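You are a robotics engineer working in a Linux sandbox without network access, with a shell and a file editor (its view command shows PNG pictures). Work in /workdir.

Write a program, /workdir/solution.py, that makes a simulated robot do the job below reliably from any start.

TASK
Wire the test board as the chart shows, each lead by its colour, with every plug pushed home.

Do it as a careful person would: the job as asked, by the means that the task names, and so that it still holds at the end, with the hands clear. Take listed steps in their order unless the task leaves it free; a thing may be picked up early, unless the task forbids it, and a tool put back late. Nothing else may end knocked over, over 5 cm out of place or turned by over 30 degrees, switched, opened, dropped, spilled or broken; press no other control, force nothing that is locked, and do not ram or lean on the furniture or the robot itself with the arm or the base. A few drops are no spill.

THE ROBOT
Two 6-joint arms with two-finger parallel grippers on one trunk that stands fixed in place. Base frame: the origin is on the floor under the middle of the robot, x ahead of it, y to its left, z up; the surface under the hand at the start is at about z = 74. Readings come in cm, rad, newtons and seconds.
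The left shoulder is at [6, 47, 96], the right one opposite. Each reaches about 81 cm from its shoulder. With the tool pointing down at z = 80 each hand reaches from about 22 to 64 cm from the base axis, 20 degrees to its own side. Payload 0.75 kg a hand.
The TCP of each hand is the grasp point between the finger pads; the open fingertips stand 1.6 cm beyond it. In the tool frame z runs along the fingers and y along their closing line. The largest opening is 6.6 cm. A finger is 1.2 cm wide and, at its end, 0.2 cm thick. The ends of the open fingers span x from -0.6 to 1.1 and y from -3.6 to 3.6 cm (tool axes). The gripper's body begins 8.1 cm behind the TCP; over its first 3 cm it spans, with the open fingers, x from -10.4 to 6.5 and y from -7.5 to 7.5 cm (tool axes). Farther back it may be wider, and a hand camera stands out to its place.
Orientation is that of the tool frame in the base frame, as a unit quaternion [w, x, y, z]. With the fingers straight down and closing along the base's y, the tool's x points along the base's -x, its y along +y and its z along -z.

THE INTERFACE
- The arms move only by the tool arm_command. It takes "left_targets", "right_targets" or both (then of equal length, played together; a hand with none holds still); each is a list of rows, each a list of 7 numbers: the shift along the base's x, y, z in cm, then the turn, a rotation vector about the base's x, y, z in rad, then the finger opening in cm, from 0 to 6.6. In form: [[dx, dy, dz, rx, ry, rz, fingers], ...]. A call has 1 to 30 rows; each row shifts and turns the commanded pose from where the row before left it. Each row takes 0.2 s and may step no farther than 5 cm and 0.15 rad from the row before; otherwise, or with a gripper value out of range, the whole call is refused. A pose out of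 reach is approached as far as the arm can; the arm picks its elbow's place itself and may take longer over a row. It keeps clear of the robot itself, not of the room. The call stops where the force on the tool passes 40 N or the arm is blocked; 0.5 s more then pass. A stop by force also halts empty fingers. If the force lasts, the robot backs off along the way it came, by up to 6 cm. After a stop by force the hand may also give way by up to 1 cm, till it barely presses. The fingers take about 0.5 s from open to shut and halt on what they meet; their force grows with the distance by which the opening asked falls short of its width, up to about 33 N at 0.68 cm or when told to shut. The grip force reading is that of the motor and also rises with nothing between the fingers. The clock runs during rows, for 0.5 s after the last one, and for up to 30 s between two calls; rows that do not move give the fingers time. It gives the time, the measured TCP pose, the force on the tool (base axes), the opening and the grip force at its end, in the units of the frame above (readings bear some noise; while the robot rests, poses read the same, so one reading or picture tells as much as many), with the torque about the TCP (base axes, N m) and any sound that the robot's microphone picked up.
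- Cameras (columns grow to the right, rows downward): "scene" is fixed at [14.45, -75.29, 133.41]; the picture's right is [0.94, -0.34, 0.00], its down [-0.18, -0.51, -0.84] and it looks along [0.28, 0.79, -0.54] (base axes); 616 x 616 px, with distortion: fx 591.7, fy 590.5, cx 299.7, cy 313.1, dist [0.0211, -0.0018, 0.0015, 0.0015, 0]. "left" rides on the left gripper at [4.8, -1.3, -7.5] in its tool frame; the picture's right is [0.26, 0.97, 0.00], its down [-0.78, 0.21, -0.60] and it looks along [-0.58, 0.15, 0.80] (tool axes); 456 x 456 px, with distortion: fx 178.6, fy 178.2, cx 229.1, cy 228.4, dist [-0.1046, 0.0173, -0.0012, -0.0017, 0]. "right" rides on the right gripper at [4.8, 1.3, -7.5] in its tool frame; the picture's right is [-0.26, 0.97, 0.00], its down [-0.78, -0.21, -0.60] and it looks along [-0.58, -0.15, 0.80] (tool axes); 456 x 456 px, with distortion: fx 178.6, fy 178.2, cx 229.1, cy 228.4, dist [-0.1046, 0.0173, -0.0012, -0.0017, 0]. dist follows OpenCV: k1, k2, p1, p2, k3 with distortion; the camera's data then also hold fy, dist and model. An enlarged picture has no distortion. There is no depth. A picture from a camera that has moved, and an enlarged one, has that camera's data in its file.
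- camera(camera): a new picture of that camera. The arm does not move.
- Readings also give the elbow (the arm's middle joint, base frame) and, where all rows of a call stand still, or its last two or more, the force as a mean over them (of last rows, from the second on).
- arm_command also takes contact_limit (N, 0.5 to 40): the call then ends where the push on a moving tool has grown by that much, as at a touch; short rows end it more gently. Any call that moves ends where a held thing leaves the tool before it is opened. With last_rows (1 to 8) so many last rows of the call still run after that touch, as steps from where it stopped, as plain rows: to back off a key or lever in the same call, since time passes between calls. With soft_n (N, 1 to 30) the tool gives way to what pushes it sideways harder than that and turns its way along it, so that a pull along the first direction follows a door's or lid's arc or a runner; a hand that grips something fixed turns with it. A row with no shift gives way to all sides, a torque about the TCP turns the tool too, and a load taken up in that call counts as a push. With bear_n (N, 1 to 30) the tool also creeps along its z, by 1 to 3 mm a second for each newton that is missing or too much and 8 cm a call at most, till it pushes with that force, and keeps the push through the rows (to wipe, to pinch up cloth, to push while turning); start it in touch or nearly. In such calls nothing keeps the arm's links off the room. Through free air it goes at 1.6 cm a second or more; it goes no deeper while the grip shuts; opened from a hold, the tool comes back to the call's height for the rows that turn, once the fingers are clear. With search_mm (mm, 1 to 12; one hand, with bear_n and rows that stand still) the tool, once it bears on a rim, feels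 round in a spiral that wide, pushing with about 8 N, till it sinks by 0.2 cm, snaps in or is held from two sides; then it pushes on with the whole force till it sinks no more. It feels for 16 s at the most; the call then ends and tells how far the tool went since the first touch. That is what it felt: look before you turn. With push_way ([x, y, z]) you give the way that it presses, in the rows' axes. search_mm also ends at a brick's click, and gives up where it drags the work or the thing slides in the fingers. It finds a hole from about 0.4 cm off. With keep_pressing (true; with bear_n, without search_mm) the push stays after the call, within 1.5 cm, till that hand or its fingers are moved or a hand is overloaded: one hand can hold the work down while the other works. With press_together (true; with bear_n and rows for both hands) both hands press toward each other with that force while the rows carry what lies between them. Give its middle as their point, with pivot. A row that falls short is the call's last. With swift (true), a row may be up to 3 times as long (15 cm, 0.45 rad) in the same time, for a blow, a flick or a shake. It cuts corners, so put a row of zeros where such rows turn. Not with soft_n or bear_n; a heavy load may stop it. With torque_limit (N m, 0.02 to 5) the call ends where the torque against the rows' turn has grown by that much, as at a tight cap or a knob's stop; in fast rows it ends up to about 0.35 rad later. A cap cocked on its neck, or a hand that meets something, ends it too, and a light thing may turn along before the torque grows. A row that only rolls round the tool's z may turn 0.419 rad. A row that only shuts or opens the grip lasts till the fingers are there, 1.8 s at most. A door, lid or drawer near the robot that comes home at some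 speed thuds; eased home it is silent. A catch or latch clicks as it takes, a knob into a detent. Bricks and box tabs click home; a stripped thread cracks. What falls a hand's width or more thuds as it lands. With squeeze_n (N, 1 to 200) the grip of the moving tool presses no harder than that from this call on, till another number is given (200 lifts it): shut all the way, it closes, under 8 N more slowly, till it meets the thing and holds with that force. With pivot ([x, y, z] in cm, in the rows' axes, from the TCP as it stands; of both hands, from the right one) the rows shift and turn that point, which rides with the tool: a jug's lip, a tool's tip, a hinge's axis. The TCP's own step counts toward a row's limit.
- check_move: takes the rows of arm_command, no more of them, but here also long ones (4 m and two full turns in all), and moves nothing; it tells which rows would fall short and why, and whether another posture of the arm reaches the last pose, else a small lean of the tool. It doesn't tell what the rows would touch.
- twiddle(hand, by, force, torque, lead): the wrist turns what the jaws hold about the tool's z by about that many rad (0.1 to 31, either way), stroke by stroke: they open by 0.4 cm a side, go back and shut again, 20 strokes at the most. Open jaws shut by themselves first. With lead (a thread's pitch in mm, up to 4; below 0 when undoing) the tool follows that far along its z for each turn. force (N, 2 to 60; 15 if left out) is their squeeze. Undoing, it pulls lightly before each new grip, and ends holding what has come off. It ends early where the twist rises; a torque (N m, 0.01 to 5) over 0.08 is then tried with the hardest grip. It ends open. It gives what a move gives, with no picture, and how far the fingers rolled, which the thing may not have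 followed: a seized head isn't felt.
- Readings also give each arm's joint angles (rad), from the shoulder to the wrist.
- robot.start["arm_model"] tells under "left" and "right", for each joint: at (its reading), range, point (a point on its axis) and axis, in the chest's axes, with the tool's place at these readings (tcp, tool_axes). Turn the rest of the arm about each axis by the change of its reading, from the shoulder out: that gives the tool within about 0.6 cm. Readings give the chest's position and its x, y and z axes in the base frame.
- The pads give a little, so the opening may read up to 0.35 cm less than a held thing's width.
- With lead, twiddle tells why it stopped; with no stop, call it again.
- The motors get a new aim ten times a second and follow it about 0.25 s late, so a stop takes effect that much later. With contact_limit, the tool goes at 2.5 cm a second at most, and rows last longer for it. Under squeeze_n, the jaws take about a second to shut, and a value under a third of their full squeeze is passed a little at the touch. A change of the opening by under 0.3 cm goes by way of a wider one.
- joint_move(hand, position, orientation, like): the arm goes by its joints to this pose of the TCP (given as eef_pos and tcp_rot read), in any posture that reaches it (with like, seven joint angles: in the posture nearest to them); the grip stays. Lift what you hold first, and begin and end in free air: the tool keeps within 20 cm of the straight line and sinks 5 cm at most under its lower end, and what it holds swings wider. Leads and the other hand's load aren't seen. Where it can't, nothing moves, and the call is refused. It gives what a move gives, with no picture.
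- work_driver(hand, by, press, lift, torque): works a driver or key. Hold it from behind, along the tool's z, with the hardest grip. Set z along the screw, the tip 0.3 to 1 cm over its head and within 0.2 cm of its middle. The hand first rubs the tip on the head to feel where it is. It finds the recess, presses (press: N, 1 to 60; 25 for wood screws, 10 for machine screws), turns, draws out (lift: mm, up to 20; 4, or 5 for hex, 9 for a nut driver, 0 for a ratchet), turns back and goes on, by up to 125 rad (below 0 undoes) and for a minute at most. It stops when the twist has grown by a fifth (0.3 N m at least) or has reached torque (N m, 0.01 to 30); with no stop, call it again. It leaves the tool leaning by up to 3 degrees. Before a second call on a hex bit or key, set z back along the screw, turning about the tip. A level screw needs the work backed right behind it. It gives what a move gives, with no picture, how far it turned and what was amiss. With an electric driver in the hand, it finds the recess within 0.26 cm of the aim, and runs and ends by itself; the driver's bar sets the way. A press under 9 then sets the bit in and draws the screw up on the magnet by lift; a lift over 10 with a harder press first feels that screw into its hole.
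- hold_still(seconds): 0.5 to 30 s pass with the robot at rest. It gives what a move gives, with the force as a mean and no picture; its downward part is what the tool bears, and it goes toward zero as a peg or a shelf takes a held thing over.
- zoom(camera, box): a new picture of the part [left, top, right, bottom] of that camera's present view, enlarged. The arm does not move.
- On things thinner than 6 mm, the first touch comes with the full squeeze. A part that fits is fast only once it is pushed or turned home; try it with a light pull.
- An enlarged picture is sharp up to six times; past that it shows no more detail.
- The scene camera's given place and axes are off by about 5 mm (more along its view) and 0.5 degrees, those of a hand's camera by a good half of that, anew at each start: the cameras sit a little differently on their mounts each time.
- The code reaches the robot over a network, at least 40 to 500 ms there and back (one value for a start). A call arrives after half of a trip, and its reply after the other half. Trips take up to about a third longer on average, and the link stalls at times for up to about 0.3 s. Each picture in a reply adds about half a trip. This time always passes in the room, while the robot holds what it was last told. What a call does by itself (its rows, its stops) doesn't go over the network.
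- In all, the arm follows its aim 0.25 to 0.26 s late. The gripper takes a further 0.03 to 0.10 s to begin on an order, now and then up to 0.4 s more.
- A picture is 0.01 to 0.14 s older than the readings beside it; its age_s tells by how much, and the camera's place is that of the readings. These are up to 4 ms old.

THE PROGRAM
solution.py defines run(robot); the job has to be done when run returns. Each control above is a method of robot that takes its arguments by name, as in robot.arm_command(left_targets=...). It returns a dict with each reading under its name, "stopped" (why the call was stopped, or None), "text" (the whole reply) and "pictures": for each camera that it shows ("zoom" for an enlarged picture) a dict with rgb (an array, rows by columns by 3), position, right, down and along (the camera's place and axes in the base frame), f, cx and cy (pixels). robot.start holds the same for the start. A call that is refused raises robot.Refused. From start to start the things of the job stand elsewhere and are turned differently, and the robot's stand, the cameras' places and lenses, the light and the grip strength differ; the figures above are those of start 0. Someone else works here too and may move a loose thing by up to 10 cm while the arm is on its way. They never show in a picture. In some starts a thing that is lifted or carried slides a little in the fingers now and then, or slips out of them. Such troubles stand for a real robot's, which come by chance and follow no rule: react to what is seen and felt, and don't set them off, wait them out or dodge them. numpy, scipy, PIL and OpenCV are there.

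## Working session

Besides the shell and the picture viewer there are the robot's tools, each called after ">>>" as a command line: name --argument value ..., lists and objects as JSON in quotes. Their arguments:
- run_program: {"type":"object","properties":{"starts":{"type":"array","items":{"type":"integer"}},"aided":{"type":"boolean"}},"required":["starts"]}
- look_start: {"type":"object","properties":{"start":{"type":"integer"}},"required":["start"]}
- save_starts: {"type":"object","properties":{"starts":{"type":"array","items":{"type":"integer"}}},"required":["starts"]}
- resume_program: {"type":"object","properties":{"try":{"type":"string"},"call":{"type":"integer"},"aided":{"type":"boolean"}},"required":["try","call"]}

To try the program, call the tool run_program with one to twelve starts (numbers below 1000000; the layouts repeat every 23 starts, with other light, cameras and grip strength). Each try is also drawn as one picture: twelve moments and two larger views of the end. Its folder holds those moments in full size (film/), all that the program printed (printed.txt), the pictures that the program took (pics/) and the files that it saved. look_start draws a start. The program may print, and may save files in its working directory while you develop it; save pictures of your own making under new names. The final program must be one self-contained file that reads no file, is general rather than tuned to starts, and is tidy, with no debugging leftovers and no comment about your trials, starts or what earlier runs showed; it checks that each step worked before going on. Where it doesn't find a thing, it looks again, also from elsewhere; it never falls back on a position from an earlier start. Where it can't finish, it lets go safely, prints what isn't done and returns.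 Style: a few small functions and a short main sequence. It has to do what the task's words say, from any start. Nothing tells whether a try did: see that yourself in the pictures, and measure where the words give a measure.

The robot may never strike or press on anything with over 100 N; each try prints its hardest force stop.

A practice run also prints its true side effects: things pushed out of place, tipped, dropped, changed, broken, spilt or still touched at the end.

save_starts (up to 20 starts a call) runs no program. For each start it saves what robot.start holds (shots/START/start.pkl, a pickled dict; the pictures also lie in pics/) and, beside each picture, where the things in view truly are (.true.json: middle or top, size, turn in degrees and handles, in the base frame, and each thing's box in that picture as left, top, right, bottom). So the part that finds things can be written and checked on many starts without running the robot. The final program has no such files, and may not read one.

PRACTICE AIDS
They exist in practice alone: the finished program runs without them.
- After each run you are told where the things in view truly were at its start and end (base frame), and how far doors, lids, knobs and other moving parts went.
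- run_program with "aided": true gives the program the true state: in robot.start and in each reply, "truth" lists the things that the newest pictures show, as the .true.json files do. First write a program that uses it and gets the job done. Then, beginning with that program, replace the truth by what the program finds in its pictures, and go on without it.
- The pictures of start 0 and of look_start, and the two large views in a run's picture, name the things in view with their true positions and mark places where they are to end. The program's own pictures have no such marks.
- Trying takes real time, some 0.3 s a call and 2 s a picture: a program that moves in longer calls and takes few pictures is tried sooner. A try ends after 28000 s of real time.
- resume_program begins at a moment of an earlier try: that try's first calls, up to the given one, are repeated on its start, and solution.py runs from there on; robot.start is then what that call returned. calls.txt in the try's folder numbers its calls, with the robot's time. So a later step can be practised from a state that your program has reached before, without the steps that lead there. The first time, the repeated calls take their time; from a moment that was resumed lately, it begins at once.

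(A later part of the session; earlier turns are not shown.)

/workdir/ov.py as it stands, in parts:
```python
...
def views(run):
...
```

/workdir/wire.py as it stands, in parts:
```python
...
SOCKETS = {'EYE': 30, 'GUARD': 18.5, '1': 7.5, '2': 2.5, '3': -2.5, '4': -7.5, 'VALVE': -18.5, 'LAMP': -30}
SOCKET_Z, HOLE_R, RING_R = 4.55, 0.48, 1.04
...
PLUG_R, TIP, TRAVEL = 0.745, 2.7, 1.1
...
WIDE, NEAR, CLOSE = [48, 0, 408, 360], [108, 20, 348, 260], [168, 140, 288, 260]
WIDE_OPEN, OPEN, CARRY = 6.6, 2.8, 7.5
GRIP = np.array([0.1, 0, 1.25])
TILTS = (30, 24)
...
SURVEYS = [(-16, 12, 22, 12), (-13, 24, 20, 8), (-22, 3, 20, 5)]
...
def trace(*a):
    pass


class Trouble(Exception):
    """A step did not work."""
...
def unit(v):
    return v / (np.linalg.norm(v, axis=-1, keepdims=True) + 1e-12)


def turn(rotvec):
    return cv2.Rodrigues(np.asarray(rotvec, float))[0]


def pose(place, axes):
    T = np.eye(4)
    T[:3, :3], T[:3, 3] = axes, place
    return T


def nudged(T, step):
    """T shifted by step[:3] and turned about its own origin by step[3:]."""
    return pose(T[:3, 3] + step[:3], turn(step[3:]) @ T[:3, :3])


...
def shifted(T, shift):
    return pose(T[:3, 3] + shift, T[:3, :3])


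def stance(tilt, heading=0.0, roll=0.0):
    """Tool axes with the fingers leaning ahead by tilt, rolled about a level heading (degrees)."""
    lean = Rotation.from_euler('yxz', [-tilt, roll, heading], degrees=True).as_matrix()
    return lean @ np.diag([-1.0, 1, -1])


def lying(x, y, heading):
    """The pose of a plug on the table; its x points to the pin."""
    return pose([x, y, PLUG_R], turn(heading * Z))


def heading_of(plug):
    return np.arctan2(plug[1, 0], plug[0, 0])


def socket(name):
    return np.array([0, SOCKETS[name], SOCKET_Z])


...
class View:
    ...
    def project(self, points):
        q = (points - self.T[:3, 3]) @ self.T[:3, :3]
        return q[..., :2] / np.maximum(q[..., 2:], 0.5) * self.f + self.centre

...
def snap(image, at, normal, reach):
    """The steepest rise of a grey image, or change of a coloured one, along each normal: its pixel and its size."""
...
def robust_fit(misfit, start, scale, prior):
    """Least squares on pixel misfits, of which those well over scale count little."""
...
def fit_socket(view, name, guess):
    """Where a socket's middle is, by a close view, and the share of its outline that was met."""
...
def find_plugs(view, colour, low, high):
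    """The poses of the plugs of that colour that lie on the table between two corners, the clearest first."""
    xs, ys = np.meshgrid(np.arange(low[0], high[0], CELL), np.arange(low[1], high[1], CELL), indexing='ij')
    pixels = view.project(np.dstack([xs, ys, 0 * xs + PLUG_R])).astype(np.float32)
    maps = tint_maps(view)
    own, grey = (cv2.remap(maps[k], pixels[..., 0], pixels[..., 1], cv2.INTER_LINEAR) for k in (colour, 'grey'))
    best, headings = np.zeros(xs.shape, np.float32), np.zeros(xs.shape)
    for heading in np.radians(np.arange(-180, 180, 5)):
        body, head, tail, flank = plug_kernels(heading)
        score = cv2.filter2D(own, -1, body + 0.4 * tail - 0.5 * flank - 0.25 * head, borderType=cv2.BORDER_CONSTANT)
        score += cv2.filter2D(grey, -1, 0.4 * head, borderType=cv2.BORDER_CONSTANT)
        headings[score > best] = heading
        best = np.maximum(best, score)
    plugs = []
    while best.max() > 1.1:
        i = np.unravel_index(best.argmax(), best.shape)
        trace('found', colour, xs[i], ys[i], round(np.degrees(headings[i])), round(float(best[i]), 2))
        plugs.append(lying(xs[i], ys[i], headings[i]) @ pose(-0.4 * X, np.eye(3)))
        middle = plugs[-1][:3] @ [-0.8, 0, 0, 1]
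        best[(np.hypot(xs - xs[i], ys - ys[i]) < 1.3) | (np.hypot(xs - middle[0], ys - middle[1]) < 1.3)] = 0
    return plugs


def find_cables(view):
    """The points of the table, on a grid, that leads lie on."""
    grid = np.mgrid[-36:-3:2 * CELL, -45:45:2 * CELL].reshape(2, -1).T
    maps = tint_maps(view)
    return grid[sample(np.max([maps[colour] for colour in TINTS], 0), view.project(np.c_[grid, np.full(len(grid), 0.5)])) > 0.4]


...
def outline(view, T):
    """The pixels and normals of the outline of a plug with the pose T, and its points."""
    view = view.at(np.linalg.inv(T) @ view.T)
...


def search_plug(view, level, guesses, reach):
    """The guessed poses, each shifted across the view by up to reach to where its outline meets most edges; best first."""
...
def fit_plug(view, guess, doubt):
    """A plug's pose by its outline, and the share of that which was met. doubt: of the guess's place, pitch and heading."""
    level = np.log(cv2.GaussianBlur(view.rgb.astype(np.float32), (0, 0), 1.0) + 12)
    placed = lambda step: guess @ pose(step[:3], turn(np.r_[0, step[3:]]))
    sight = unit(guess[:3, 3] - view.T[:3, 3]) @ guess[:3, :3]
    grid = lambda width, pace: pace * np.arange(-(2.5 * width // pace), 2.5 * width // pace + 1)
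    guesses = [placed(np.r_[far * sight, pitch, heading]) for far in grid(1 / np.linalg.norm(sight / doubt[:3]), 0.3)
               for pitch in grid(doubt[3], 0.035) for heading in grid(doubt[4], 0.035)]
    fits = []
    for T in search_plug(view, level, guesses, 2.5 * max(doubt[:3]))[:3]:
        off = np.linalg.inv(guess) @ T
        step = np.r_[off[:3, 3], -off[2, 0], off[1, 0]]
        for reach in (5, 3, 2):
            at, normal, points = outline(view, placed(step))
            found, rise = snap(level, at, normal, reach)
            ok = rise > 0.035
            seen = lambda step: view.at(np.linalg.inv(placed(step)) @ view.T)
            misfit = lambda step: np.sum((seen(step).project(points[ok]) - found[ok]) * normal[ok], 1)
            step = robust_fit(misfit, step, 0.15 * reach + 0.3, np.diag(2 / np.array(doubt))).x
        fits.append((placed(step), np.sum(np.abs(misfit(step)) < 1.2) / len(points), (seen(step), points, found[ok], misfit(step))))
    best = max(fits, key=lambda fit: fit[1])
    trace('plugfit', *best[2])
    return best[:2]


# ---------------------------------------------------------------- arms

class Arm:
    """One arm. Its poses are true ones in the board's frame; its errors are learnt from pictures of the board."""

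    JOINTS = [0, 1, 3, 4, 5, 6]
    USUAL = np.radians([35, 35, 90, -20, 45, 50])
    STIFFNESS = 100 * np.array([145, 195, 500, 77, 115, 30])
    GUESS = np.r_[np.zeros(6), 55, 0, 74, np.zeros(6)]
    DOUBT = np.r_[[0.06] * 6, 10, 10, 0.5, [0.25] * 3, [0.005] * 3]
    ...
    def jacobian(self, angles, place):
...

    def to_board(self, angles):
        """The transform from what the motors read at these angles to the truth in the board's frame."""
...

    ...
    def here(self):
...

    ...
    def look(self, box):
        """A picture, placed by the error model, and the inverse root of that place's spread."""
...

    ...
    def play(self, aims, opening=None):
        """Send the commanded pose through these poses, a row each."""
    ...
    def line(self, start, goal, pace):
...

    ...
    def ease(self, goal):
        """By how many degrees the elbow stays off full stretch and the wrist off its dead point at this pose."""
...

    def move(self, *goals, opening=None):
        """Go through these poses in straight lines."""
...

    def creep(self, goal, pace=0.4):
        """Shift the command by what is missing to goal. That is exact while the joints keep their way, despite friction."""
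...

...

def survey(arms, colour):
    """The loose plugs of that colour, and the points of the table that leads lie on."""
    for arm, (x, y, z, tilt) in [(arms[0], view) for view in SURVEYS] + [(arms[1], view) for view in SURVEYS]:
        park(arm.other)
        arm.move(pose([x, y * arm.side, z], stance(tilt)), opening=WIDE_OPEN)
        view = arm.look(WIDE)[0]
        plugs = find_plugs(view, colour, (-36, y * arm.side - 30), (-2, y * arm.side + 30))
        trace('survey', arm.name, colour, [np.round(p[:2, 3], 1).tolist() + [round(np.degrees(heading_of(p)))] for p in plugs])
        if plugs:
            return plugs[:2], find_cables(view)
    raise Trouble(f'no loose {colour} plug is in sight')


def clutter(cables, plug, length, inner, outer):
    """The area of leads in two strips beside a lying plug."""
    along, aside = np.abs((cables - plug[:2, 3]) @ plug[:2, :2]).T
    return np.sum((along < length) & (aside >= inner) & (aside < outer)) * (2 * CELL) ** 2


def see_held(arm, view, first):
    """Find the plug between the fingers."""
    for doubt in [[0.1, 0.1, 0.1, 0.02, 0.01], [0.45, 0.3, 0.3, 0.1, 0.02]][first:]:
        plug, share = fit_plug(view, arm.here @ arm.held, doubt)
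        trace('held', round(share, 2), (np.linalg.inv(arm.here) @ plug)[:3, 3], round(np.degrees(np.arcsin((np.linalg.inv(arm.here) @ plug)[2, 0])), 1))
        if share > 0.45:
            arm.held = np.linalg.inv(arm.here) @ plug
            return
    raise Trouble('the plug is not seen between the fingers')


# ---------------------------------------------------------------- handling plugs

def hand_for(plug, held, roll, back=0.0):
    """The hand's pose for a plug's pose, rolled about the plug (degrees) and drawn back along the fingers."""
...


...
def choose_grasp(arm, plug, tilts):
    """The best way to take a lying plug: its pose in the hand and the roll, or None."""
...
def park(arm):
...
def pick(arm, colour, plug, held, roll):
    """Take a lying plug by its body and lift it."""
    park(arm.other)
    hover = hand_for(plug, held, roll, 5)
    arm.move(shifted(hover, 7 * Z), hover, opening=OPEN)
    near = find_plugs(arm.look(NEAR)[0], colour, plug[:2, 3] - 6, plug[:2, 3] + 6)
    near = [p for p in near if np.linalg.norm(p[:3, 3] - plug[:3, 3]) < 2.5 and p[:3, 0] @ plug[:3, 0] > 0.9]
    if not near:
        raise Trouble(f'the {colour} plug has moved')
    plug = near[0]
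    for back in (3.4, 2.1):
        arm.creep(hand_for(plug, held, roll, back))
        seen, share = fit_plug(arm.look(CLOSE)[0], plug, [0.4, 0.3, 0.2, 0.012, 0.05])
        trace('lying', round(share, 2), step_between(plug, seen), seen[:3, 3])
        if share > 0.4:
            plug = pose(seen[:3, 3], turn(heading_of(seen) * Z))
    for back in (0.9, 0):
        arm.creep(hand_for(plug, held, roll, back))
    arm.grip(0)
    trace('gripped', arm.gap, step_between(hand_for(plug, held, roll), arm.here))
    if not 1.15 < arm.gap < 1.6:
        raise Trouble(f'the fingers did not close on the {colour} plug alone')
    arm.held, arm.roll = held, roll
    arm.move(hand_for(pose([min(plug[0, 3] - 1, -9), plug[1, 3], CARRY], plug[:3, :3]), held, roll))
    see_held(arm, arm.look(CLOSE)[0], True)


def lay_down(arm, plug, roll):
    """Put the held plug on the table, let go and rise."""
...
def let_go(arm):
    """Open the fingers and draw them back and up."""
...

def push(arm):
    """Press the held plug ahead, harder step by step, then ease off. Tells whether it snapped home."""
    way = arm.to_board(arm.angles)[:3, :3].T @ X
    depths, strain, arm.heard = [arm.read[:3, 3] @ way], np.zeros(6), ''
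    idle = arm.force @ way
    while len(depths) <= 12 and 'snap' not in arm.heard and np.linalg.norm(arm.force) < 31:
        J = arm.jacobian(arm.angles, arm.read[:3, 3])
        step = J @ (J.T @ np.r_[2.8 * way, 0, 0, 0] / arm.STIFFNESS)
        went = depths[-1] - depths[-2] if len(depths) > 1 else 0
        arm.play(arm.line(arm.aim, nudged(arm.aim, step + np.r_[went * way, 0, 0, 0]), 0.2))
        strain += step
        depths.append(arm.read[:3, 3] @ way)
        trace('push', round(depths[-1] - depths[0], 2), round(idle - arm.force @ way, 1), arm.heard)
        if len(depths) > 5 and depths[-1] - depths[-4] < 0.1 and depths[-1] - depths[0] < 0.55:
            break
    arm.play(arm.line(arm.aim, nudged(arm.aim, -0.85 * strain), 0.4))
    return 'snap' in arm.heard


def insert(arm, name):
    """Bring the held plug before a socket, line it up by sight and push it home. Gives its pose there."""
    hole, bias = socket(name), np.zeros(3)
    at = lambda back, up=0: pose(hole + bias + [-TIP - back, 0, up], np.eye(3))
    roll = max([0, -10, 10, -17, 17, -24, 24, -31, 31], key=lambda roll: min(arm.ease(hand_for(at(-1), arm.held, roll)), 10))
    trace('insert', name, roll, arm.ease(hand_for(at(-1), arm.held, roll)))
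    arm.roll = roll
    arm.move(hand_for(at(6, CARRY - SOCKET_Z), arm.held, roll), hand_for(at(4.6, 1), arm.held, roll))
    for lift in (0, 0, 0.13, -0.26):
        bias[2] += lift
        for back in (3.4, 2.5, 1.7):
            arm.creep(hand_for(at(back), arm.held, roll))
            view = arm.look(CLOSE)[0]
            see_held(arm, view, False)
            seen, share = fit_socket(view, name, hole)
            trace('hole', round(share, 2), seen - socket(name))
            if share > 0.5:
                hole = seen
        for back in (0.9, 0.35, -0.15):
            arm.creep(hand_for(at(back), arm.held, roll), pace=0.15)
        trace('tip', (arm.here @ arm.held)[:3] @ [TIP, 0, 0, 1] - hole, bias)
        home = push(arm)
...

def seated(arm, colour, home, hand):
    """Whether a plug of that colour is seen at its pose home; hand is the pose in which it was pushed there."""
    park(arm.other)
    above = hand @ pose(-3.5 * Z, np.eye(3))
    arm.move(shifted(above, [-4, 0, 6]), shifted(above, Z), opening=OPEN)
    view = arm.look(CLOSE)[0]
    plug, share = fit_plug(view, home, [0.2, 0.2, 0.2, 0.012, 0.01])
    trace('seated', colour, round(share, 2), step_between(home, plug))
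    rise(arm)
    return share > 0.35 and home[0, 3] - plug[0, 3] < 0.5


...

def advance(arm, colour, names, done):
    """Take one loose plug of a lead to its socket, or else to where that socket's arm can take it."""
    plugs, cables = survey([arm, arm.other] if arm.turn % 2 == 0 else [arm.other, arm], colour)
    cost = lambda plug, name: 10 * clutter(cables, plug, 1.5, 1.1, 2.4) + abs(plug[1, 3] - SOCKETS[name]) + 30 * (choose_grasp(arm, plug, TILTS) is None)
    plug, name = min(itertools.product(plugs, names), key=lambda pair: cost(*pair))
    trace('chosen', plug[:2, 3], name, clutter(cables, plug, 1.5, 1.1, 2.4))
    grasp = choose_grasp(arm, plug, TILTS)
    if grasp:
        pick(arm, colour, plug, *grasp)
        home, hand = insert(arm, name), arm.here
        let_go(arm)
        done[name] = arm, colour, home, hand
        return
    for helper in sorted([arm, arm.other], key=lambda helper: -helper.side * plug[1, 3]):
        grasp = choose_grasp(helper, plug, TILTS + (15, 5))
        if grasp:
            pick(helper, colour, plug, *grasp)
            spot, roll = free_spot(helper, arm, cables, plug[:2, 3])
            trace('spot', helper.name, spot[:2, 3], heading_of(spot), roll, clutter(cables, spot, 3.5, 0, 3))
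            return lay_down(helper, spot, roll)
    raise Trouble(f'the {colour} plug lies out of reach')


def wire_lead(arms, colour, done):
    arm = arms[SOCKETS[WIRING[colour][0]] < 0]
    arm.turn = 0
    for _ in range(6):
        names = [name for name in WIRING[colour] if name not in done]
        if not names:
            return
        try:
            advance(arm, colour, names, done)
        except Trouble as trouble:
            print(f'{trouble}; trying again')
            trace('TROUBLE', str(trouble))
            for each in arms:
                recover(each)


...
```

View /workdir/pics/m.png

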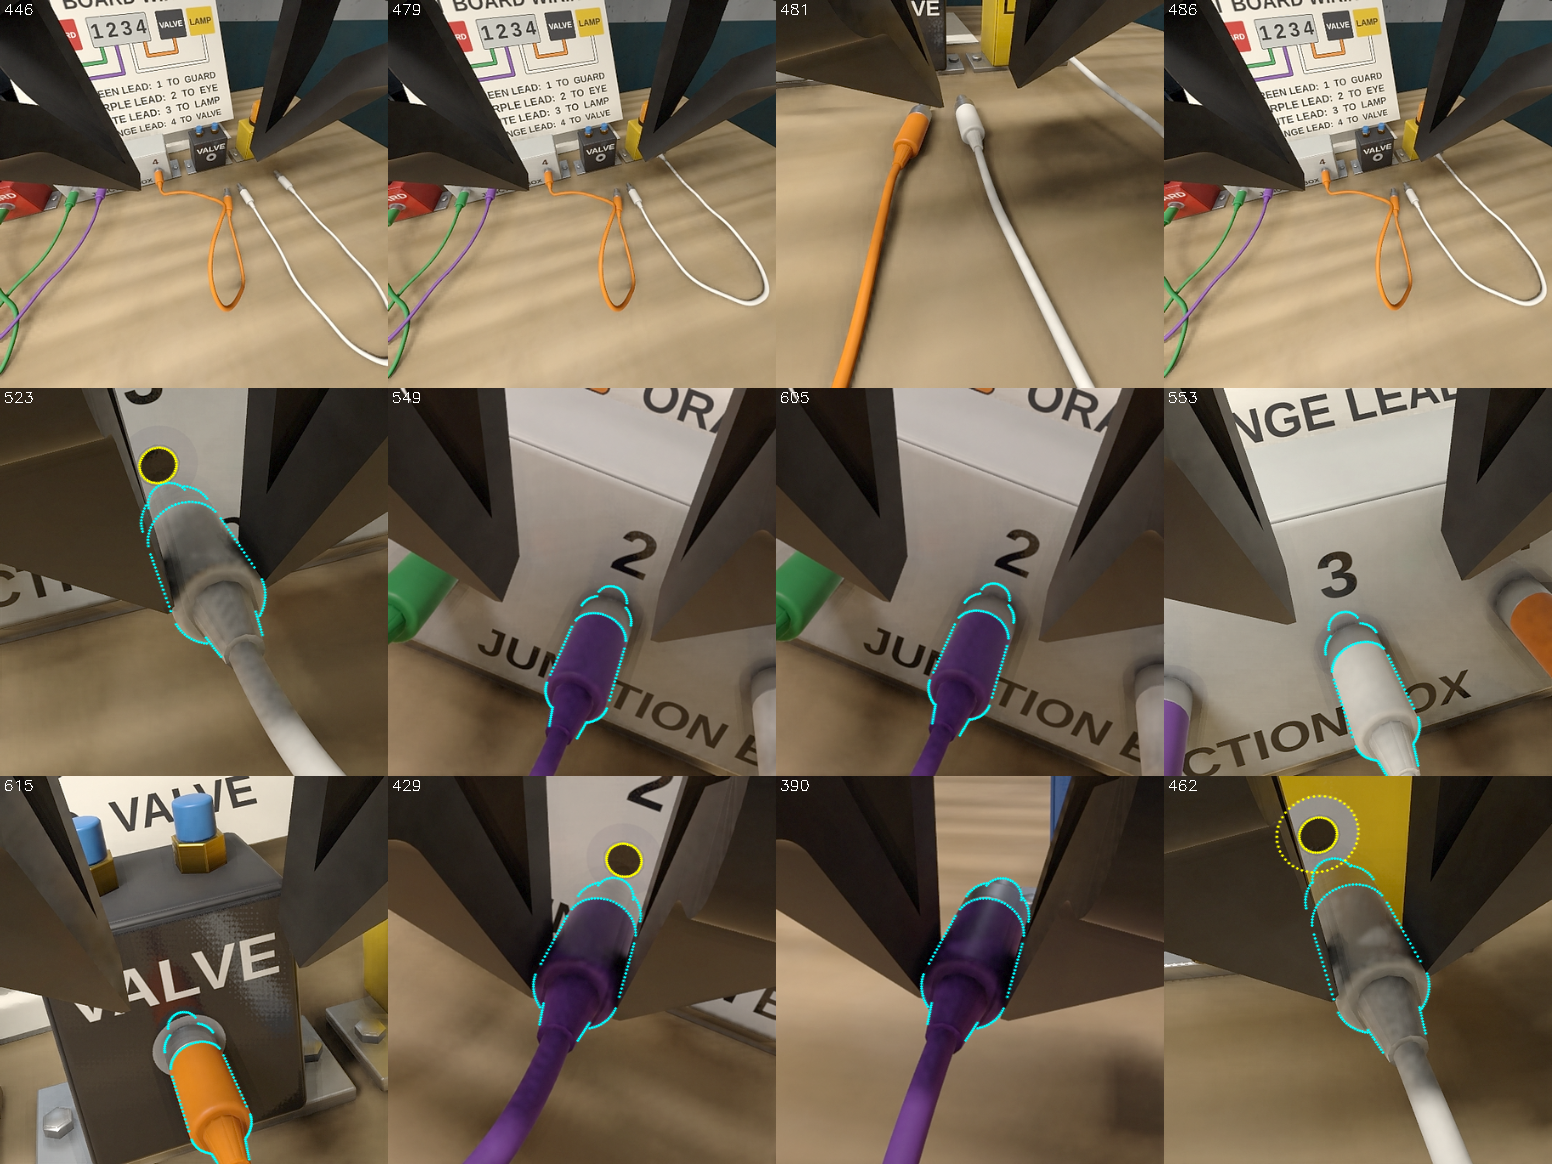

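```bash
cd /workdir; cat > t21.py <<'E'
from ov import *
from wire import *
import wire,time
np.set_printoptions(precision=2,suppress=True,linewidth=220)
V=views('016')
def cands(view,guess,doubt,k=8):
    level = np.log(cv2.GaussianBlur(view.rgb.astype(np.float32), (0, 0), 1.0) + 12)
    placed = lambda step: guess @ pose(step[:3], turn(np.r_[0, step[3:]]))
    sight = unit(guess[:3, 3] - view.T[:3, 3]) @ guess[:3, :3]
    grid = lambda width, pace: pace * np.arange(-(2.5 * width // pace), 2.5 * width // pace + 1)
    guesses = [placed(np.r_[far * sight, pitch, heading]) for far in grid(1 / np.linalg.norm(sight / doubt[:3]), 0.3)
               for pitch in grid(doubt[3], 0.035) for heading in grid(doubt[4], 0.035)]
    out=[];starts=[]
    for r,T in enumerate(search_plug(view, level, guesses, 2.5 * max(doubt[:3]))):
        off = np.linalg.inv(guess) @ T
        step = np.r_[off[:3, 3], -off[2, 0], off[1, 0]]
        if any(np.linalg.norm((step-s)/[.5,.5,.5,.06,.06])<1 for s in starts): continue
        starts.append(step); s0=step
        for reach in (5, 3, 2):
            at, normal, points = outline(view, placed(step))
            found, rise = snap(level, at, normal, reach)
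            ok = rise > 0.035
            seen = lambda step: view.at(np.linalg.inv(placed(step)) @ view.T)
            misfit = lambda step: np.sum((seen(step).project(points[ok]) - found[ok]) * normal[ok], 1)
            step = robust_fit(misfit, step, 0.15 * reach + 0.3, np.diag(2 / np.array(doubt))).x
        print('   ',r,np.r_[s0[:3],np.degrees(s0[3:])],np.r_[step[:3],np.degrees(step[3:])],round(np.sum(np.abs(misfit(step)) < 1.2) / len(points),2))
        if len(starts)>=k: break
for n in (47,50,54,84,523):
    v=V[n]; print(n); cands(v,v.arm.here@pose(GRIP,stance(30).T),[.45,.3,.3,.1,.02],6)
E
python3 t21.py
```

```text
47
    0 [ 0.11 -0.16 -0.43  6.   -2.  ] [-0.09 -0.14 -0.29  7.43 -3.53] 0.53
    2 [ 0.34 -0.23 -0.62  2.   -2.  ] [-0.03 -0.15 -0.31  5.49 -3.08] 0.49
    4 [ 0.16 -0.12 -0.34 -6.    2.  ] [-0.13 -0.07 -0.1  -0.66 -0.15] 0.65
    11 [ 0.58 -0.27 -0.81  0.   -0.  ] [ 0.02 -0.15 -0.36  5.59 -2.89] 0.43
    13 [-0.08 -0.08 -0.15 -2.   -0.  ] [-0.15 -0.07 -0.09 -0.19 -0.32] 0.64
    17 [ 0.16 -0.12 -0.34 -9.97  1.99] [-0.1  -0.07 -0.13 -1.18  0.09] 0.59
50
    0 [  0.43  -0.18  -0.44 -11.94   1.99] [ 0.18 -0.1  -0.28 -6.29  1.25] 0.65
    1 [ 0.18 -0.1  -0.3  -4.01 -0.  ] [-0.12 -0.03 -0.08 -0.67  0.05] 0.66
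    2 [ 0.13 -0.14 -0.4   6.   -2.  ] [-0.06 -0.11 -0.28  7.26 -3.48] 0.51
    8 [ 0.1  -0.16 -0.46  2.   -2.  ] [-0.06 -0.1  -0.27  6.76 -3.16] 0.49
    15 [-0.06 -0.06 -0.12  0.   -0.  ] [-0.12 -0.03 -0.08 -0.67  0.06] 0.66
    16 [ 0.2  -0.11 -0.25 -8.   -0.  ] [ 0.19 -0.1  -0.28 -6.4   1.28] 0.65
54
    0 [ 0.13 -0.14 -0.4   4.01 -2.  ] [-0.1  -0.1  -0.22  7.72 -3.48] 0.47
    4 [ 0.19 -0.08 -0.27 -7.99  2.  ] [-0.1  -0.03 -0.07 -1.03  0.1 ] 0.61
    5 [ 0.19 -0.11 -0.28 -4.01  0.  ] [-0.09 -0.03 -0.07 -1.04  0.11] 0.62
    10 [  0.44  -0.15  -0.44 -11.94   1.99] [-0.09 -0.03 -0.07 -1.08  0.17] 0.59
    16 [ 0.35 -0.2  -0.62 -0.    0.  ] [ 0.02 -0.13 -0.38  3.24 -1.2 ] 0.34
    25 [-0.05 -0.04 -0.09 -0.    0.  ] [-0.09 -0.04 -0.07 -1.2   0.15] 0.61
84
    0 [ 0.14 -0.08 -0.39 -9.97  1.99] [-0.16 -0.02 -0.16 -5.55  0.48] 0.62
    1 [ 0.06 -0.17 -0.54  2.   -2.  ] [-0.06 -0.11 -0.42  4.46 -3.45] 0.43
    9 [-0.1  -0.04 -0.2  -8.   -0.  ] [-0.16 -0.02 -0.16 -5.53  0.47] 0.62
    13 [ 0.29 -0.21 -0.74 -2.   -2.  ] [-0.06 -0.11 -0.41  4.52 -3.45] 0.43
    14 [  0.15  -0.09  -0.36 -13.89   1.98] [-0.15 -0.02 -0.17 -5.64  0.51] 0.62
    25 [ 0.54 -0.25 -0.91 -6.01  0.  ] [-0.06 -0.11 -0.41  4.48 -3.39] 0.48
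523
    0 [ 0.16 -0.06 -0.36 -2.   -0.  ] [-0.07  0.   -0.15  0.6   0.  ] 0.45
    3 [ 0.41 -0.1  -0.52 -6.    2.  ] [-0.08  0.01 -0.14  0.55  0.18] 0.47
    8 [ 0.13 -0.07 -0.42  4.01 -2.  ] [-0.12 -0.02 -0.24  8.13 -1.92] 0.44
    12 [ 0.19 -0.04 -0.3  -9.97  1.99] [ 0.18 -0.04 -0.28 -6.77  1.69] 0.45
    23 [ 0.09 -0.09 -0.5   7.99 -2.  ] [ 0.39 -0.15 -0.64  4.6  -2.81] 0.43
    25 [ 0.64 -0.17 -0.71 -9.97  1.99] [ 0.12 -0.04 -0.28 -2.74  0.73] 0.42
```

```bash
cd /workdir; python3 - <<'E'
s=open('wire.py').read()
def rep(a,b,n=1):
    global s
    assert s.count(a)>=1,a
    s=s.replace(a,b)
def between(a,b,new):
    global s
    i=s.index(a); j=s.index(b,i); s=s[:i]+new+s[j:]
rep("while best.max() > 1.1:","while best.max() > 1.28:")
rep("""        plugs.append(lying(xs[i], ys[i], headings[i]) @ pose(-0.4 * X, np.eye(3)))
        middle = plugs[-1][:3] @ [-0.8, 0, 0, 1]
""","""        plug = lying(xs[i], ys[i], headings[i]) @ pose(-0.6 * X, np.eye(3))
        plugs.append((plug, best[i]))
        middle = plug[:3] @ [-0.6, 0, 0, 1]
""")
rep('''    """The poses of the plugs of that colour that lie on the table between two corners, the clearest first."""''','''    """The plugs of that colour that lie on the table between two corners: each one's pose and score, best first."""''')
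between("    fits = []\n    for T in search_plug","        for reach in (5, 3, 2):","""    starts, fits = [], []
    for T in search_plug(view, level, guesses, 2.5 * max(doubt[:3])):
        off = np.linalg.inv(guess) @ T
        step = np.r_[off[:3, 3], -off[2, 0], off[1, 0]]
        if len(starts) < 5 and all(np.linalg.norm((step - start) / [0.4, 0.4, 0.4, 0.06, 0.06]) > 1 for start in starts):
            starts.append(step)
    for step in starts:
""")
rep("""    trace('plugfit', *best[2])
    return best[:2]
""",'''    return best


def track_plug(view, guess, doubt):
    """Fit a plug near its guessed pose; a pose far from that is taken only if it fits clearly better."""
    near = fit_plug(view, guess, doubt)
    far = fit_plug(view, guess, np.maximum(doubt, [0.45, 0.3, 0.3, 0.1, 0.02])) if near[1] < 0.65 else near
    best = far if far[1] > near[1] + 0.08 else near
    trace('plugfit', *best[2])
    trace('keep', view, guess, doubt, best[0], near[1], far[1])
    return best[:2]
''')
between("def survey(","def clutter(",'''def survey(arm, colour, failures):
    """Loose plugs of that colour with their scores, and the points of the table that leads lie on."""
    found = []
    for viewer, (x, y, z, tilt) in itertools.product((arm, arm.other), SURVEYS):
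        park(viewer.other)
        viewer.move(pose([x, y * viewer.side, z], stance(tilt)), opening=WIDE_OPEN)
        view = viewer.look(WIDE)[0]
        plugs = find_plugs(view, colour, (-36, y * viewer.side - 30), (-2, y * viewer.side + 30))
        plugs = [(plug, score - 0.2 * sum(np.linalg.norm(plug[:3, 3] - place) < 2 for place in failures)) for plug, score in plugs]
        trace('survey', viewer.name, colour, [np.round(p[:2, 3], 1).tolist() + [round(np.degrees(heading_of(p))), round(float(sc), 2)] for p, sc in plugs])
        found += [(plug, score, find_cables(view)) for plug, score in plugs[:3]]
        if any(score > 1.38 for _, score in plugs):
            break
    if not found:
        raise Trouble(f'no loose {colour} plug is in sight')
    return found


''')
between("def see_held(","# ---------------------------------------------------------------- handling",'''def see_held(arm, view, doubt):
    """Find the plug between the fingers."""
    plug, share = track_plug(view, arm.here @ arm.held, doubt)
    held = np.linalg.inv(arm.here) @ plug
    trace('held', round(share, 2), held[:3, 3], round(np.degrees(np.arcsin(held[2, 0])), 1), 'pitch', round(-np.degrees(np.arcsin(plug[2, 0])), 1))
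    if share < 0.35:
        raise Trouble('the plug is not seen between the fingers')
    arm.held = held


''')
rep("near = [p for p in near if","near = [p for p, _ in near if")
rep("""        seen, share = fit_plug(arm.look(CLOSE)[0], plug, [0.4, 0.3, 0.2, 0.012, 0.05])""","""        seen, share = track_plug(arm.look(CLOSE)[0], plug, [0.4, 0.3, 0.2, 0.012, 0.05])""")
rep("plug = pose(seen[:3, 3], turn(heading_of(seen) * Z))","plug = pose(seen[:3, 3], turn(heading_of(seen) * Z) @ turn(-np.arcsin(seen[2, 0]) * Y))")
rep("""    arm.held, arm.roll = held, roll
    arm.move(hand_for(pose([min(plug[0, 3] - 1, -9), plug[1, 3], CARRY], plug[:3, :3]), held, roll))
    see_held(arm, arm.look(CLOSE)[0], True)
""","""    arm.held, arm.roll = held, roll
    plug = shifted(plug, 1.5 * Z - 3.5 * plug[:3, 0])
    arm.creep(hand_for(plug, held, roll), pace=1)
    see_held(arm, arm.look(CLOSE)[0], [0.3, 0.15, 0.2, 0.02, 0.015])
    arm.move(hand_for(pose([min(plug[0, 3], -9), plug[1, 3], CARRY], plug[:3, :3]), held, roll))
""")
between("def push(","def seated(",'''def push(arm):
    """Press the held plug ahead, harder step by step while it yields, then ease off. Tells how far it went."""
    way = arm.to_board(arm.angles)[:3, :3].T @ X
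    depths, strain, went = [arm.read[:3, 3] @ way], np.zeros(6), 0
    idle = arm.force @ way
    while len(depths) <= 9 and 'snap' not in arm.heard and np.linalg.norm(arm.force) < 30:
        J = arm.jacobian(arm.angles, arm.read[:3, 3])
        step = J @ (J.T @ np.r_[2.8 * way, 0, 0, 0] / arm.STIFFNESS)
        arm.play(arm.line(arm.aim, nudged(arm.aim, step + np.r_[went * way, 0, 0, 0]), 0.2))
        strain += step
        depths.append(arm.read[:3, 3] @ way)
        went = min(depths[-1] - depths[-2], 0.25)
        trace('push', round(depths[-1] - depths[0], 2), round(idle - arm.force @ way, 1), arm.heard)
        if len(depths) > 4 and depths[-1] - depths[-4] < 0.19:
            break
    arm.play(arm.line(arm.aim, nudged(arm.aim, -0.85 * strain), 0.4))
    return depths[-1] - depths[0]


def insert(arm, name):
    """Bring the held plug before a socket, line it up by sight and push it home."""
    hole = socket(name)
    at = lambda back, up, roll: hand_for(pose(hole + [-TIP - back, 0, up], np.eye(3)), arm.held, roll)
    arm.roll = roll = max([0, -10, 10, -17, 17, -24, 24, -31, 31], key=lambda roll: min(arm.ease(at(-TRAVEL, 0, roll)), 10))
    trace('insert', name, roll, arm.ease(at(-1, 0, roll)))
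    for lift in (0, 0, 0.12, -0.12):
        arm.move(at(6, CARRY - SOCKET_Z, roll), at(4.6, 1, roll))
        for back in (3.4, 2.5, 1.7):
            arm.creep(at(back, lift, roll))
            view = arm.look(CLOSE)[0]
            see_held(arm, view, [0.1, 0.1, 0.1, 0.02, 0.01])
            seen, share = fit_socket(view, name, hole)
            trace('hole', round(share, 2), seen - socket(name))
            if share > 0.5:
                hole = seen
        arm.heard = ''
        for back in (0.9, 0.35, -0.15):
            arm.creep(at(back, lift, roll), pace=0.15)
        trace('tip', (arm.here @ arm.held)[:3] @ [TIP, 0, 0, 1] - hole)
        went = push(arm)
        trace('pushed', arm.heard, (arm.here @ arm.held)[:3] @ [TIP, 0, 0, 1] - hole)
        if 'snap' in arm.heard:
            return
        arm.creep(at(2, lift, roll))
        if went > 0.6 and lift:
            break
    raise Trouble(f'the plug does not go into {name}')


''')
rep("fit_plug(view, home, [0.2, 0.2, 0.2, 0.012, 0.01])","track_plug(view, home, [0.2, 0.2, 0.2, 0.03, 0.04])")
between("def advance(","    for helper in sorted(",'''def advance(arm, colour, names, done, failures):
    """Take one loose plug of a lead to its socket, or else to where that socket's arm can take it."""
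    def cost(option):
        (plug, score, cables), name = option
        awkward = 15 * (choose_grasp(arm, plug, TILTS) is None) + 10 * clutter(cables, plug, 1.5, 1.1, 2.4)
        return abs(plug[1, 3] - SOCKETS[name]) + awkward - 100 * min(score, 1.6)

    (plug, _, cables), name = min(itertools.product(survey(arm, colour, failures), names), key=cost)
    trace('chosen', plug[:2, 3], name, clutter(cables, plug, 1.5, 1.1, 2.4))
    failures.append(plug[:3, 3])
    grasp = choose_grasp(arm, plug, TILTS)
    if grasp:
        pick(arm, colour, plug, *grasp)
        failures.pop()
        insert(arm, name)
        done[name] = arm, colour, arm.here @ arm.held, arm.here
        return let_go(arm)
''')
rep("""            pick(helper, colour, plug, *grasp)
""","""            pick(helper, colour, plug, *grasp)
            failures.pop()
""")
rep("    arm.turn = 0\n","    failures = []\n")
rep("advance(arm, colour, names, done)\n","advance(arm, colour, names, done, failures)\n")
open('wire.py','w').write(s)
E
cat > rp.py <<'E'
import sys,glob,re
for d in sorted(glob.glob(f'/workdir/runs/{sys.argv[1]}*')):
    L=open(d+'/notes.txt').read().split('\n'); out=[]; 
    for l in L:
        m=re.match(r'\[(\d+)\|(\d+)\|(\d+)\] (\S*) ?(.*)',l)
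        if not m: continue
        n,t,w,k,r=m.groups(); r0=r.split(' T [')[0]
        if k=='survey': col=r.split()[1]
        if k=='chosen': out.append(f'\n  {n} {col} {r0}')
        if k=='lying': out.append('L'+r0.split()[0][1:])
        if k=='gripped': out.append('g'+r0.split()[0])
        if k=='held': out.append('h'+r0.split()[0][1:]+'/'+r0.split(' pitch')[0].split()[-1].split('.')[0])
        if k=='hole': out.append('o'+r0.split()[0][1:])
        if k=='spot': out.append('SPOT '+r0[:24])
        if k=='insert': out.append('r'+r0.split()[1])
        if k=='push': last=r0
        if k=='pushed': out.append(('OK' if 'snap' in r0 else f'MISS@{n}')+'('+' '.join(last.split()[:2])+')')
        if k=='TROUBLE': out.append(f'TROUBLE@{n} '+r0[:95])
        if k=='seated': out.append(('\n  ' if not out[-1].strip().startswith('S:') else '')+'S:'+r0.split()[0][0]+r0.split()[1][1:]+'/'+r0.split('[')[1].split()[0])
    print(d.split('/')[-1],'calls',n,'t',t,'wall',w,'min sight',min(int(l.split()[3]) for l in L if ' sight ' in l[:25]) if any(' sight ' in l[:25] for l in L) else '',' '.join(out))
E
python3 -c "import wire"
```

```text
(no output)
```

>>> run_program --starts '[0,4,12,14,16,17]' --aided true

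```text
start 0: the program ran to its end; ended at 577 s after 396 calls; force stops 0; side effects: none; picture: runs/017_start0/film.png
truly, at the start (base frame, cm): green lead middle [31.2, -15.7, 74.3]; green plug middle [42.9, -9.6, 74.7], turned -82.0 degrees; green plug middle [44.2, -18.2, 74.7], turned -82.0 degrees; purple lead middle [34.6, 27.3, 74.3]; purple plug middle [47.6, 24.7, 74.7], turned -120.0 degrees; purple plug middle [43.2, 17.2, 74.7], turned -120.0 degrees; white lead middle [28.6, -29.4, 74.3]; white plug middle [41.6, -26.7, 74.7], turned -97.0 degrees; white plug middle [40.5, -35.2, 74.7], turned -97.0 degrees; orange lead middle [27.2, -3.4, 74.3]; orange plug middle [38.0, 4.1, 74.7], turned -74.0 degrees; orange plug middle [40.4, -4.1, 74.7], turned -74.0 degrees; wiring chart middle [73.0, -11.4, 90.3], turned -91.0 degrees
truly, at the end (base frame, cm): green lead middle [41.0, 10.2, 76.5]; green plug middle [51.9, 4.5, 78.5], turned -90.0 degrees; green plug middle [51.9, 15.5, 78.6], turned -89.0 degrees; purple lead middle [41.4, 13.4, 76.7]; purple plug middle [51.9, 27.0, 78.5], turned -90.0 degrees; purple plug middle [51.8, -0.4, 78.5], turned -94.0 degrees; white lead middle [41.6, -19.3, 76.4]; white plug middle [51.9, -5.5, 78.5], turned -89.0 degrees; white plug middle [51.8, -33.0, 78.5], turned -90.0 degrees; orange lead middle [41.3, -14.4, 76.3]; orange plug middle [51.9, -21.5, 78.5], turned -91.0 degrees; orange plug middle [51.9, -10.5, 78.5], turned -90.0 degrees
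no loose green plug is in sight; trying again
All plugs are home.

start 4: the program ran to its end; ended at 943 s after 467 calls; force stops 0; side effects: none; picture: runs/017_start4/film.png
truly, at the start (base frame, cm): green lead middle [35.0, 3.9, 74.4]; green plug middle [48.8, 5.3, 74.7], turned -104.0 degrees; green plug middle [45.4, -3.4, 74.7], turned -100.0 degrees; purple lead middle [32.1, 25.6, 74.3]; purple plug middle [45.1, 23.5, 74.7], turned -118.0 degrees; purple plug middle [41.0, 15.9, 74.7], turned -118.0 degrees; white lead middle [31.8, -26.3, 74.3]; white plug middle [43.5, -20.2, 74.7], turned -81.0 degrees; white plug middle [44.8, -28.7, 74.7], turned -81.0 degrees; orange lead middle [29.5, 5.3, 74.3]; orange plug middle [42.1, 9.6, 74.7], turned -91.0 degrees; orange plug middle [41.7, 2.2, 74.7], turned -84.0 degrees
truly, at the end (base frame, cm): green lead middle [41.3, -5.3, 76.1]; green plug middle [51.8, 4.5, 78.5], turned 92.0 degrees; green plug middle [51.0, -3.5, 74.7], turned -41.0 degrees; purple lead middle [41.4, 13.4, 76.9]; purple plug middle [51.9, 27.0, 78.6], turned -90.0 degrees; purple plug middle [51.8, -0.3, 78.5], turned -94.0 degrees; white lead middle [41.5, -19.3, 76.6]; white plug middle [51.9, -5.5, 78.5], turned -89.0 degrees; white plug middle [51.9, -33.0, 78.5], turned -90.0 degrees; orange lead middle [41.4, -13.3, 76.5]; orange plug middle [51.9, -21.5, 78.5], turned -90.0 degrees; orange plug middle [51.9, -10.5, 78.5], turned -90.0 degrees
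the green plug has moved; trying again
no loose green plug is in sight; trying again
no loose green plug is in sight; trying again
no loose green plug is in sight; trying again
the green plug lies out of reach; trying again
the green plug lies out of reach; trying again
the green plug lies out of reach; trying again
the green plug lies out of reach; trying again
the green plug lies out of reach; trying again
the green plug lies out of reach; trying again
Not plugged in: GUARD

start 12: the program ran to its end; ended at 841 s after 531 calls; force stops 0; side effects: none; picture: runs/017_start12/film.png
truly, at the start (base frame, cm): green lead middle [31.5, -17.2, 74.3]; green plug middle [41.3, -8.4, 74.7], turned -67.0 degrees; green plug middle [44.7, -16.3, 74.7], turned -67.0 degrees; purple lead middle [33.7, 12.8, 74.4]; purple plug middle [47.0, 13.8, 74.7], turned -105.0 degrees; purple plug middle [44.6, 5.6, 74.7], turned -101.0 degrees; white lead middle [32.0, -31.7, 74.3]; white plug middle [40.8, -21.8, 74.7], turned -60.0 degrees; white plug middle [45.0, -29.3, 74.7], turned -60.0 degrees; orange lead middle [34.9, 6.5, 74.3]; orange plug middle [47.7, 9.6, 74.7], turned -96.0 degrees; orange plug middle [46.9, 1.0, 74.7], turned -96.0 degrees
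truly, at the end (base frame, cm): green lead middle [47.0, 5.0, 77.2]; green plug middle [51.8, 15.4, 78.5], turned -88.0 degrees; green plug middle [51.7, 4.6, 78.4], turned -93.0 degrees; purple lead middle [47.2, 9.9, 77.8]; purple plug middle [51.9, 26.8, 78.5], turned -86.0 degrees; purple plug middle [51.7, -0.4, 78.6], turned -98.0 degrees; white lead middle [45.0, -19.2, 76.6]; white plug middle [51.9, -33.0, 78.5], turned -90.0 degrees; white plug middle [51.9, -5.6, 78.5], turned -89.0 degrees; orange lead middle [48.3, -7.5, 77.7]; orange plug middle [51.7, -21.3, 78.5], turned -96.0 degrees; orange plug middle [51.9, -10.4, 78.4], turned -92.0 degrees
the plug is not seen between the fingers; trying again
All plugs are home.

start 14: the program ran to its end; ended at 1042 s after 642 calls; force stops 1, the hardest at 40 N; side effects: none; picture: runs/017_start14/film.png
truly, at the start (base frame, cm): green lead middle [29.0, -1.4, 74.4]; green plug middle [40.5, 5.1, 74.7], turned -80.0 degrees; green plug middle [42.0, -3.4, 74.7], turned -80.0 degrees; purple lead middle [33.7, 32.2, 74.3]; purple plug middle [46.8, 30.8, 74.7], turned -115.0 degrees; purple plug middle [43.2, 23.0, 74.7], turned -115.0 degrees; white lead middle [35.8, -16.5, 74.3]; white plug middle [49.0, -16.9, 74.7], turned -111.0 degrees; white plug middle [46.0, -24.9, 74.7], turned -111.0 degrees; orange lead middle [36.0, 4.8, 74.3]; orange plug middle [47.1, 12.0, 74.7], turned -76.0 degrees; orange plug middle [49.2, 3.6, 74.7], turned -76.0 degrees; wiring chart middle [72.4, -13.2, 90.3], turned -95.0 degrees
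truly, at the end (base frame, cm): green lead middle [45.2, 5.8, 76.0]; green plug middle [47.7, 15.3, 74.7], turned 162.0 degrees; green plug middle [51.9, 15.5, 78.5], turned 91.0 degrees; purple lead middle [43.4, 13.4, 77.0]; purple plug middle [51.8, -0.4, 78.5], turned -93.0 degrees; purple plug middle [51.8, 27.0, 78.5], turned -89.0 degrees; white lead middle [38.5, -26.8, 75.3]; white plug middle [49.1, -17.2, 74.7], turned -76.0 degrees; white plug middle [51.8, -33.0, 78.5], turned -90.0 degrees; orange lead middle [44.4, -10.3, 76.9]; orange plug middle [51.9, -21.5, 78.5], turned -90.0 degrees; orange plug middle [51.8, -10.6, 78.5], turned -89.0 degrees
the left arm stopped: stopped in row 6 (left hand): the force on the tool passed its limit at 40 N (the readings are from after the stop); the commanded pose is now the measured one; trying again
the white plug has moved; trying again
the white plug has moved; trying again
the white plug has moved; trying again
the white plug has moved; trying again
the white plug has moved; trying again
the fingers did not close on the green plug alone; trying again
the fingers did not close on the green plug alone; trying again
the green plug lies out of reach; trying again
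the green plug lies out of reach; trying again
the green plug lies out of reach; trying again
the green plug lies out of reach; trying again
the white plug has moved; trying again
the white plug has moved; trying again
the white plug has moved; trying again
the white plug has moved; trying again
the white plug has moved; trying again
the white plug has moved; trying again
Not plugged in: 1, 3

start 16: the program ran to its end; ended at 1327 s after 709 calls; force stops 0; side effects: none; picture: runs/017_start16/film.png
truly, at the start (base frame, cm): green lead middle [33.5, -11.3, 74.4]; green plug middle [45.5, -5.1, 74.7], turned -80.0 degrees; green plug middle [46.0, -12.8, 74.7], turned -75.0 degrees; purple lead middle [27.8, 10.9, 74.5]; purple plug middle [35.7, 21.4, 74.7], turned -55.0 degrees; purple plug middle [40.5, 14.4, 74.8], turned -57.0 degrees; white lead middle [33.3, -18.4, 74.4]; white plug middle [46.7, -18.1, 74.7], turned -104.0 degrees; white plug middle [43.7, -26.1, 74.7], turned -110.0 degrees; orange lead middle [35.4, 14.1, 74.3]; orange plug middle [48.6, 14.4, 74.7], turned -108.0 degrees; orange plug middle [46.0, 6.2, 74.7], turned -108.0 degrees
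truly, at the end (base frame, cm): green lead middle [44.2, 4.1, 76.8]; green plug middle [51.9, 4.5, 78.4], turned -91.0 degrees; green plug middle [51.9, 15.4, 78.5], turned -88.0 degrees; purple lead middle [45.3, 12.0, 77.3]; purple plug middle [51.7, -0.4, 78.5], turned -92.0 degrees; purple plug middle [51.9, 27.0, 78.6], turned -89.0 degrees; white lead middle [43.1, -16.2, 77.1]; white plug middle [51.8, -5.4, 78.5], turned -93.0 degrees; white plug middle [51.9, -32.9, 78.5], turned -93.0 degrees; orange lead middle [45.6, 18.1, 76.7]; orange plug middle [41.9, 21.9, 75.1], turned 139.0 degrees; orange plug middle [41.4, 0.1, 74.9], turned -163.0 degrees
the purple plug has moved; trying again
the purple plug has moved; trying again
the purple plug has moved; trying again
the purple plug has moved; trying again
the purple plug has moved; trying again
the orange plug has moved; trying again
the orange plug has moved; trying again
the orange plug has moved; trying again
the orange plug has moved; trying again
the orange plug has moved; trying again
the orange plug has moved; trying again
the fingers did not close on the purple plug alone; trying again
the fingers did not close on the purple plug alone; trying again
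the fingers did not close on the purple plug alone; trying again
Not plugged in: 4, VALVE

start 17: the program ran to its end; ended at 1306 s after 711 calls; force stops 0; side effects: none; picture: runs/017_start17/film.png
truly, at the start (base frame, cm): green lead middle [36.5, -9.8, 74.3]; green plug middle [48.9, -5.2, 74.7], turned -89.0 degrees; green plug middle [49.0, -13.8, 74.7], turned -89.0 degrees; purple lead middle [34.0, 16.6, 74.5]; purple plug middle [37.6, 28.4, 74.7], turned -46.0 degrees; purple plug middle [48.5, 21.4, 74.7], turned -62.0 degrees; white lead middle [32.7, -37.5, 74.3]; white plug middle [41.3, -27.5, 74.7], turned -60.0 degrees; white plug middle [45.6, -35.0, 74.7], turned -60.0 degrees; orange lead middle [34.8, 14.6, 74.4]; orange plug middle [48.2, 11.6, 74.7], turned -116.0 degrees; orange plug middle [42.9, 4.9, 74.7], turned -121.0 degrees; wiring chart middle [74.3, -14.8, 90.3], turned -91.0 degrees
truly, at the end (base frame, cm): green lead middle [43.6, 4.8, 77.2]; green plug middle [51.8, 4.6, 78.5], turned -92.0 degrees; green plug middle [51.8, 15.4, 78.5], turned -89.0 degrees; purple lead middle [44.8, 12.4, 76.9]; purple plug middle [35.4, -6.0, 75.0], turned 128.0 degrees; purple plug middle [43.7, 33.6, 74.7], turned 4.0 degrees; white lead middle [42.6, -19.4, 77.3]; white plug middle [51.9, -33.0, 78.5], turned -90.0 degrees; white plug middle [51.9, -5.6, 78.4], turned -87.0 degrees; orange lead middle [43.5, -9.5, 77.3]; orange plug middle [51.9, -21.5, 78.5], turned -90.0 degrees; orange plug middle [51.9, -10.5, 78.5], turned -90.0 degrees
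the fingers did not close on the purple plug alone; trying again
the purple plug lies out of reach; trying again
the purple plug lies out of reach; trying again
the fingers did not close on the purple plug alone; trying again
the purple plug has moved; trying again
the purple plug lies out of reach; trying again
the white plug lies out of reach; trying again
the white plug lies out of reach; trying again
the white plug lies out of reach; trying again
the white plug lies out of reach; trying again
the white plug lies out of reach; trying again
no loose green plug is in sight; trying again
no loose green plug is in sight; trying again
no loose green plug is in sight; trying again
no loose green plug is in sight; trying again
no loose green plug is in sight; trying again
no loose green plug is in sight; trying again
the purple plug has moved; trying again
the purple plug has moved; trying again
the purple plug has moved; trying again
the purple plug has moved; trying again
the purple plug has moved; trying again
the purple plug has moved; trying again
the right arm stopped: stopped in row 4 (right hand): the held thing left the tool; the commanded pose is now the measured one; trying again
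Not plugged in: EYE, GUARD, 1, 2
```

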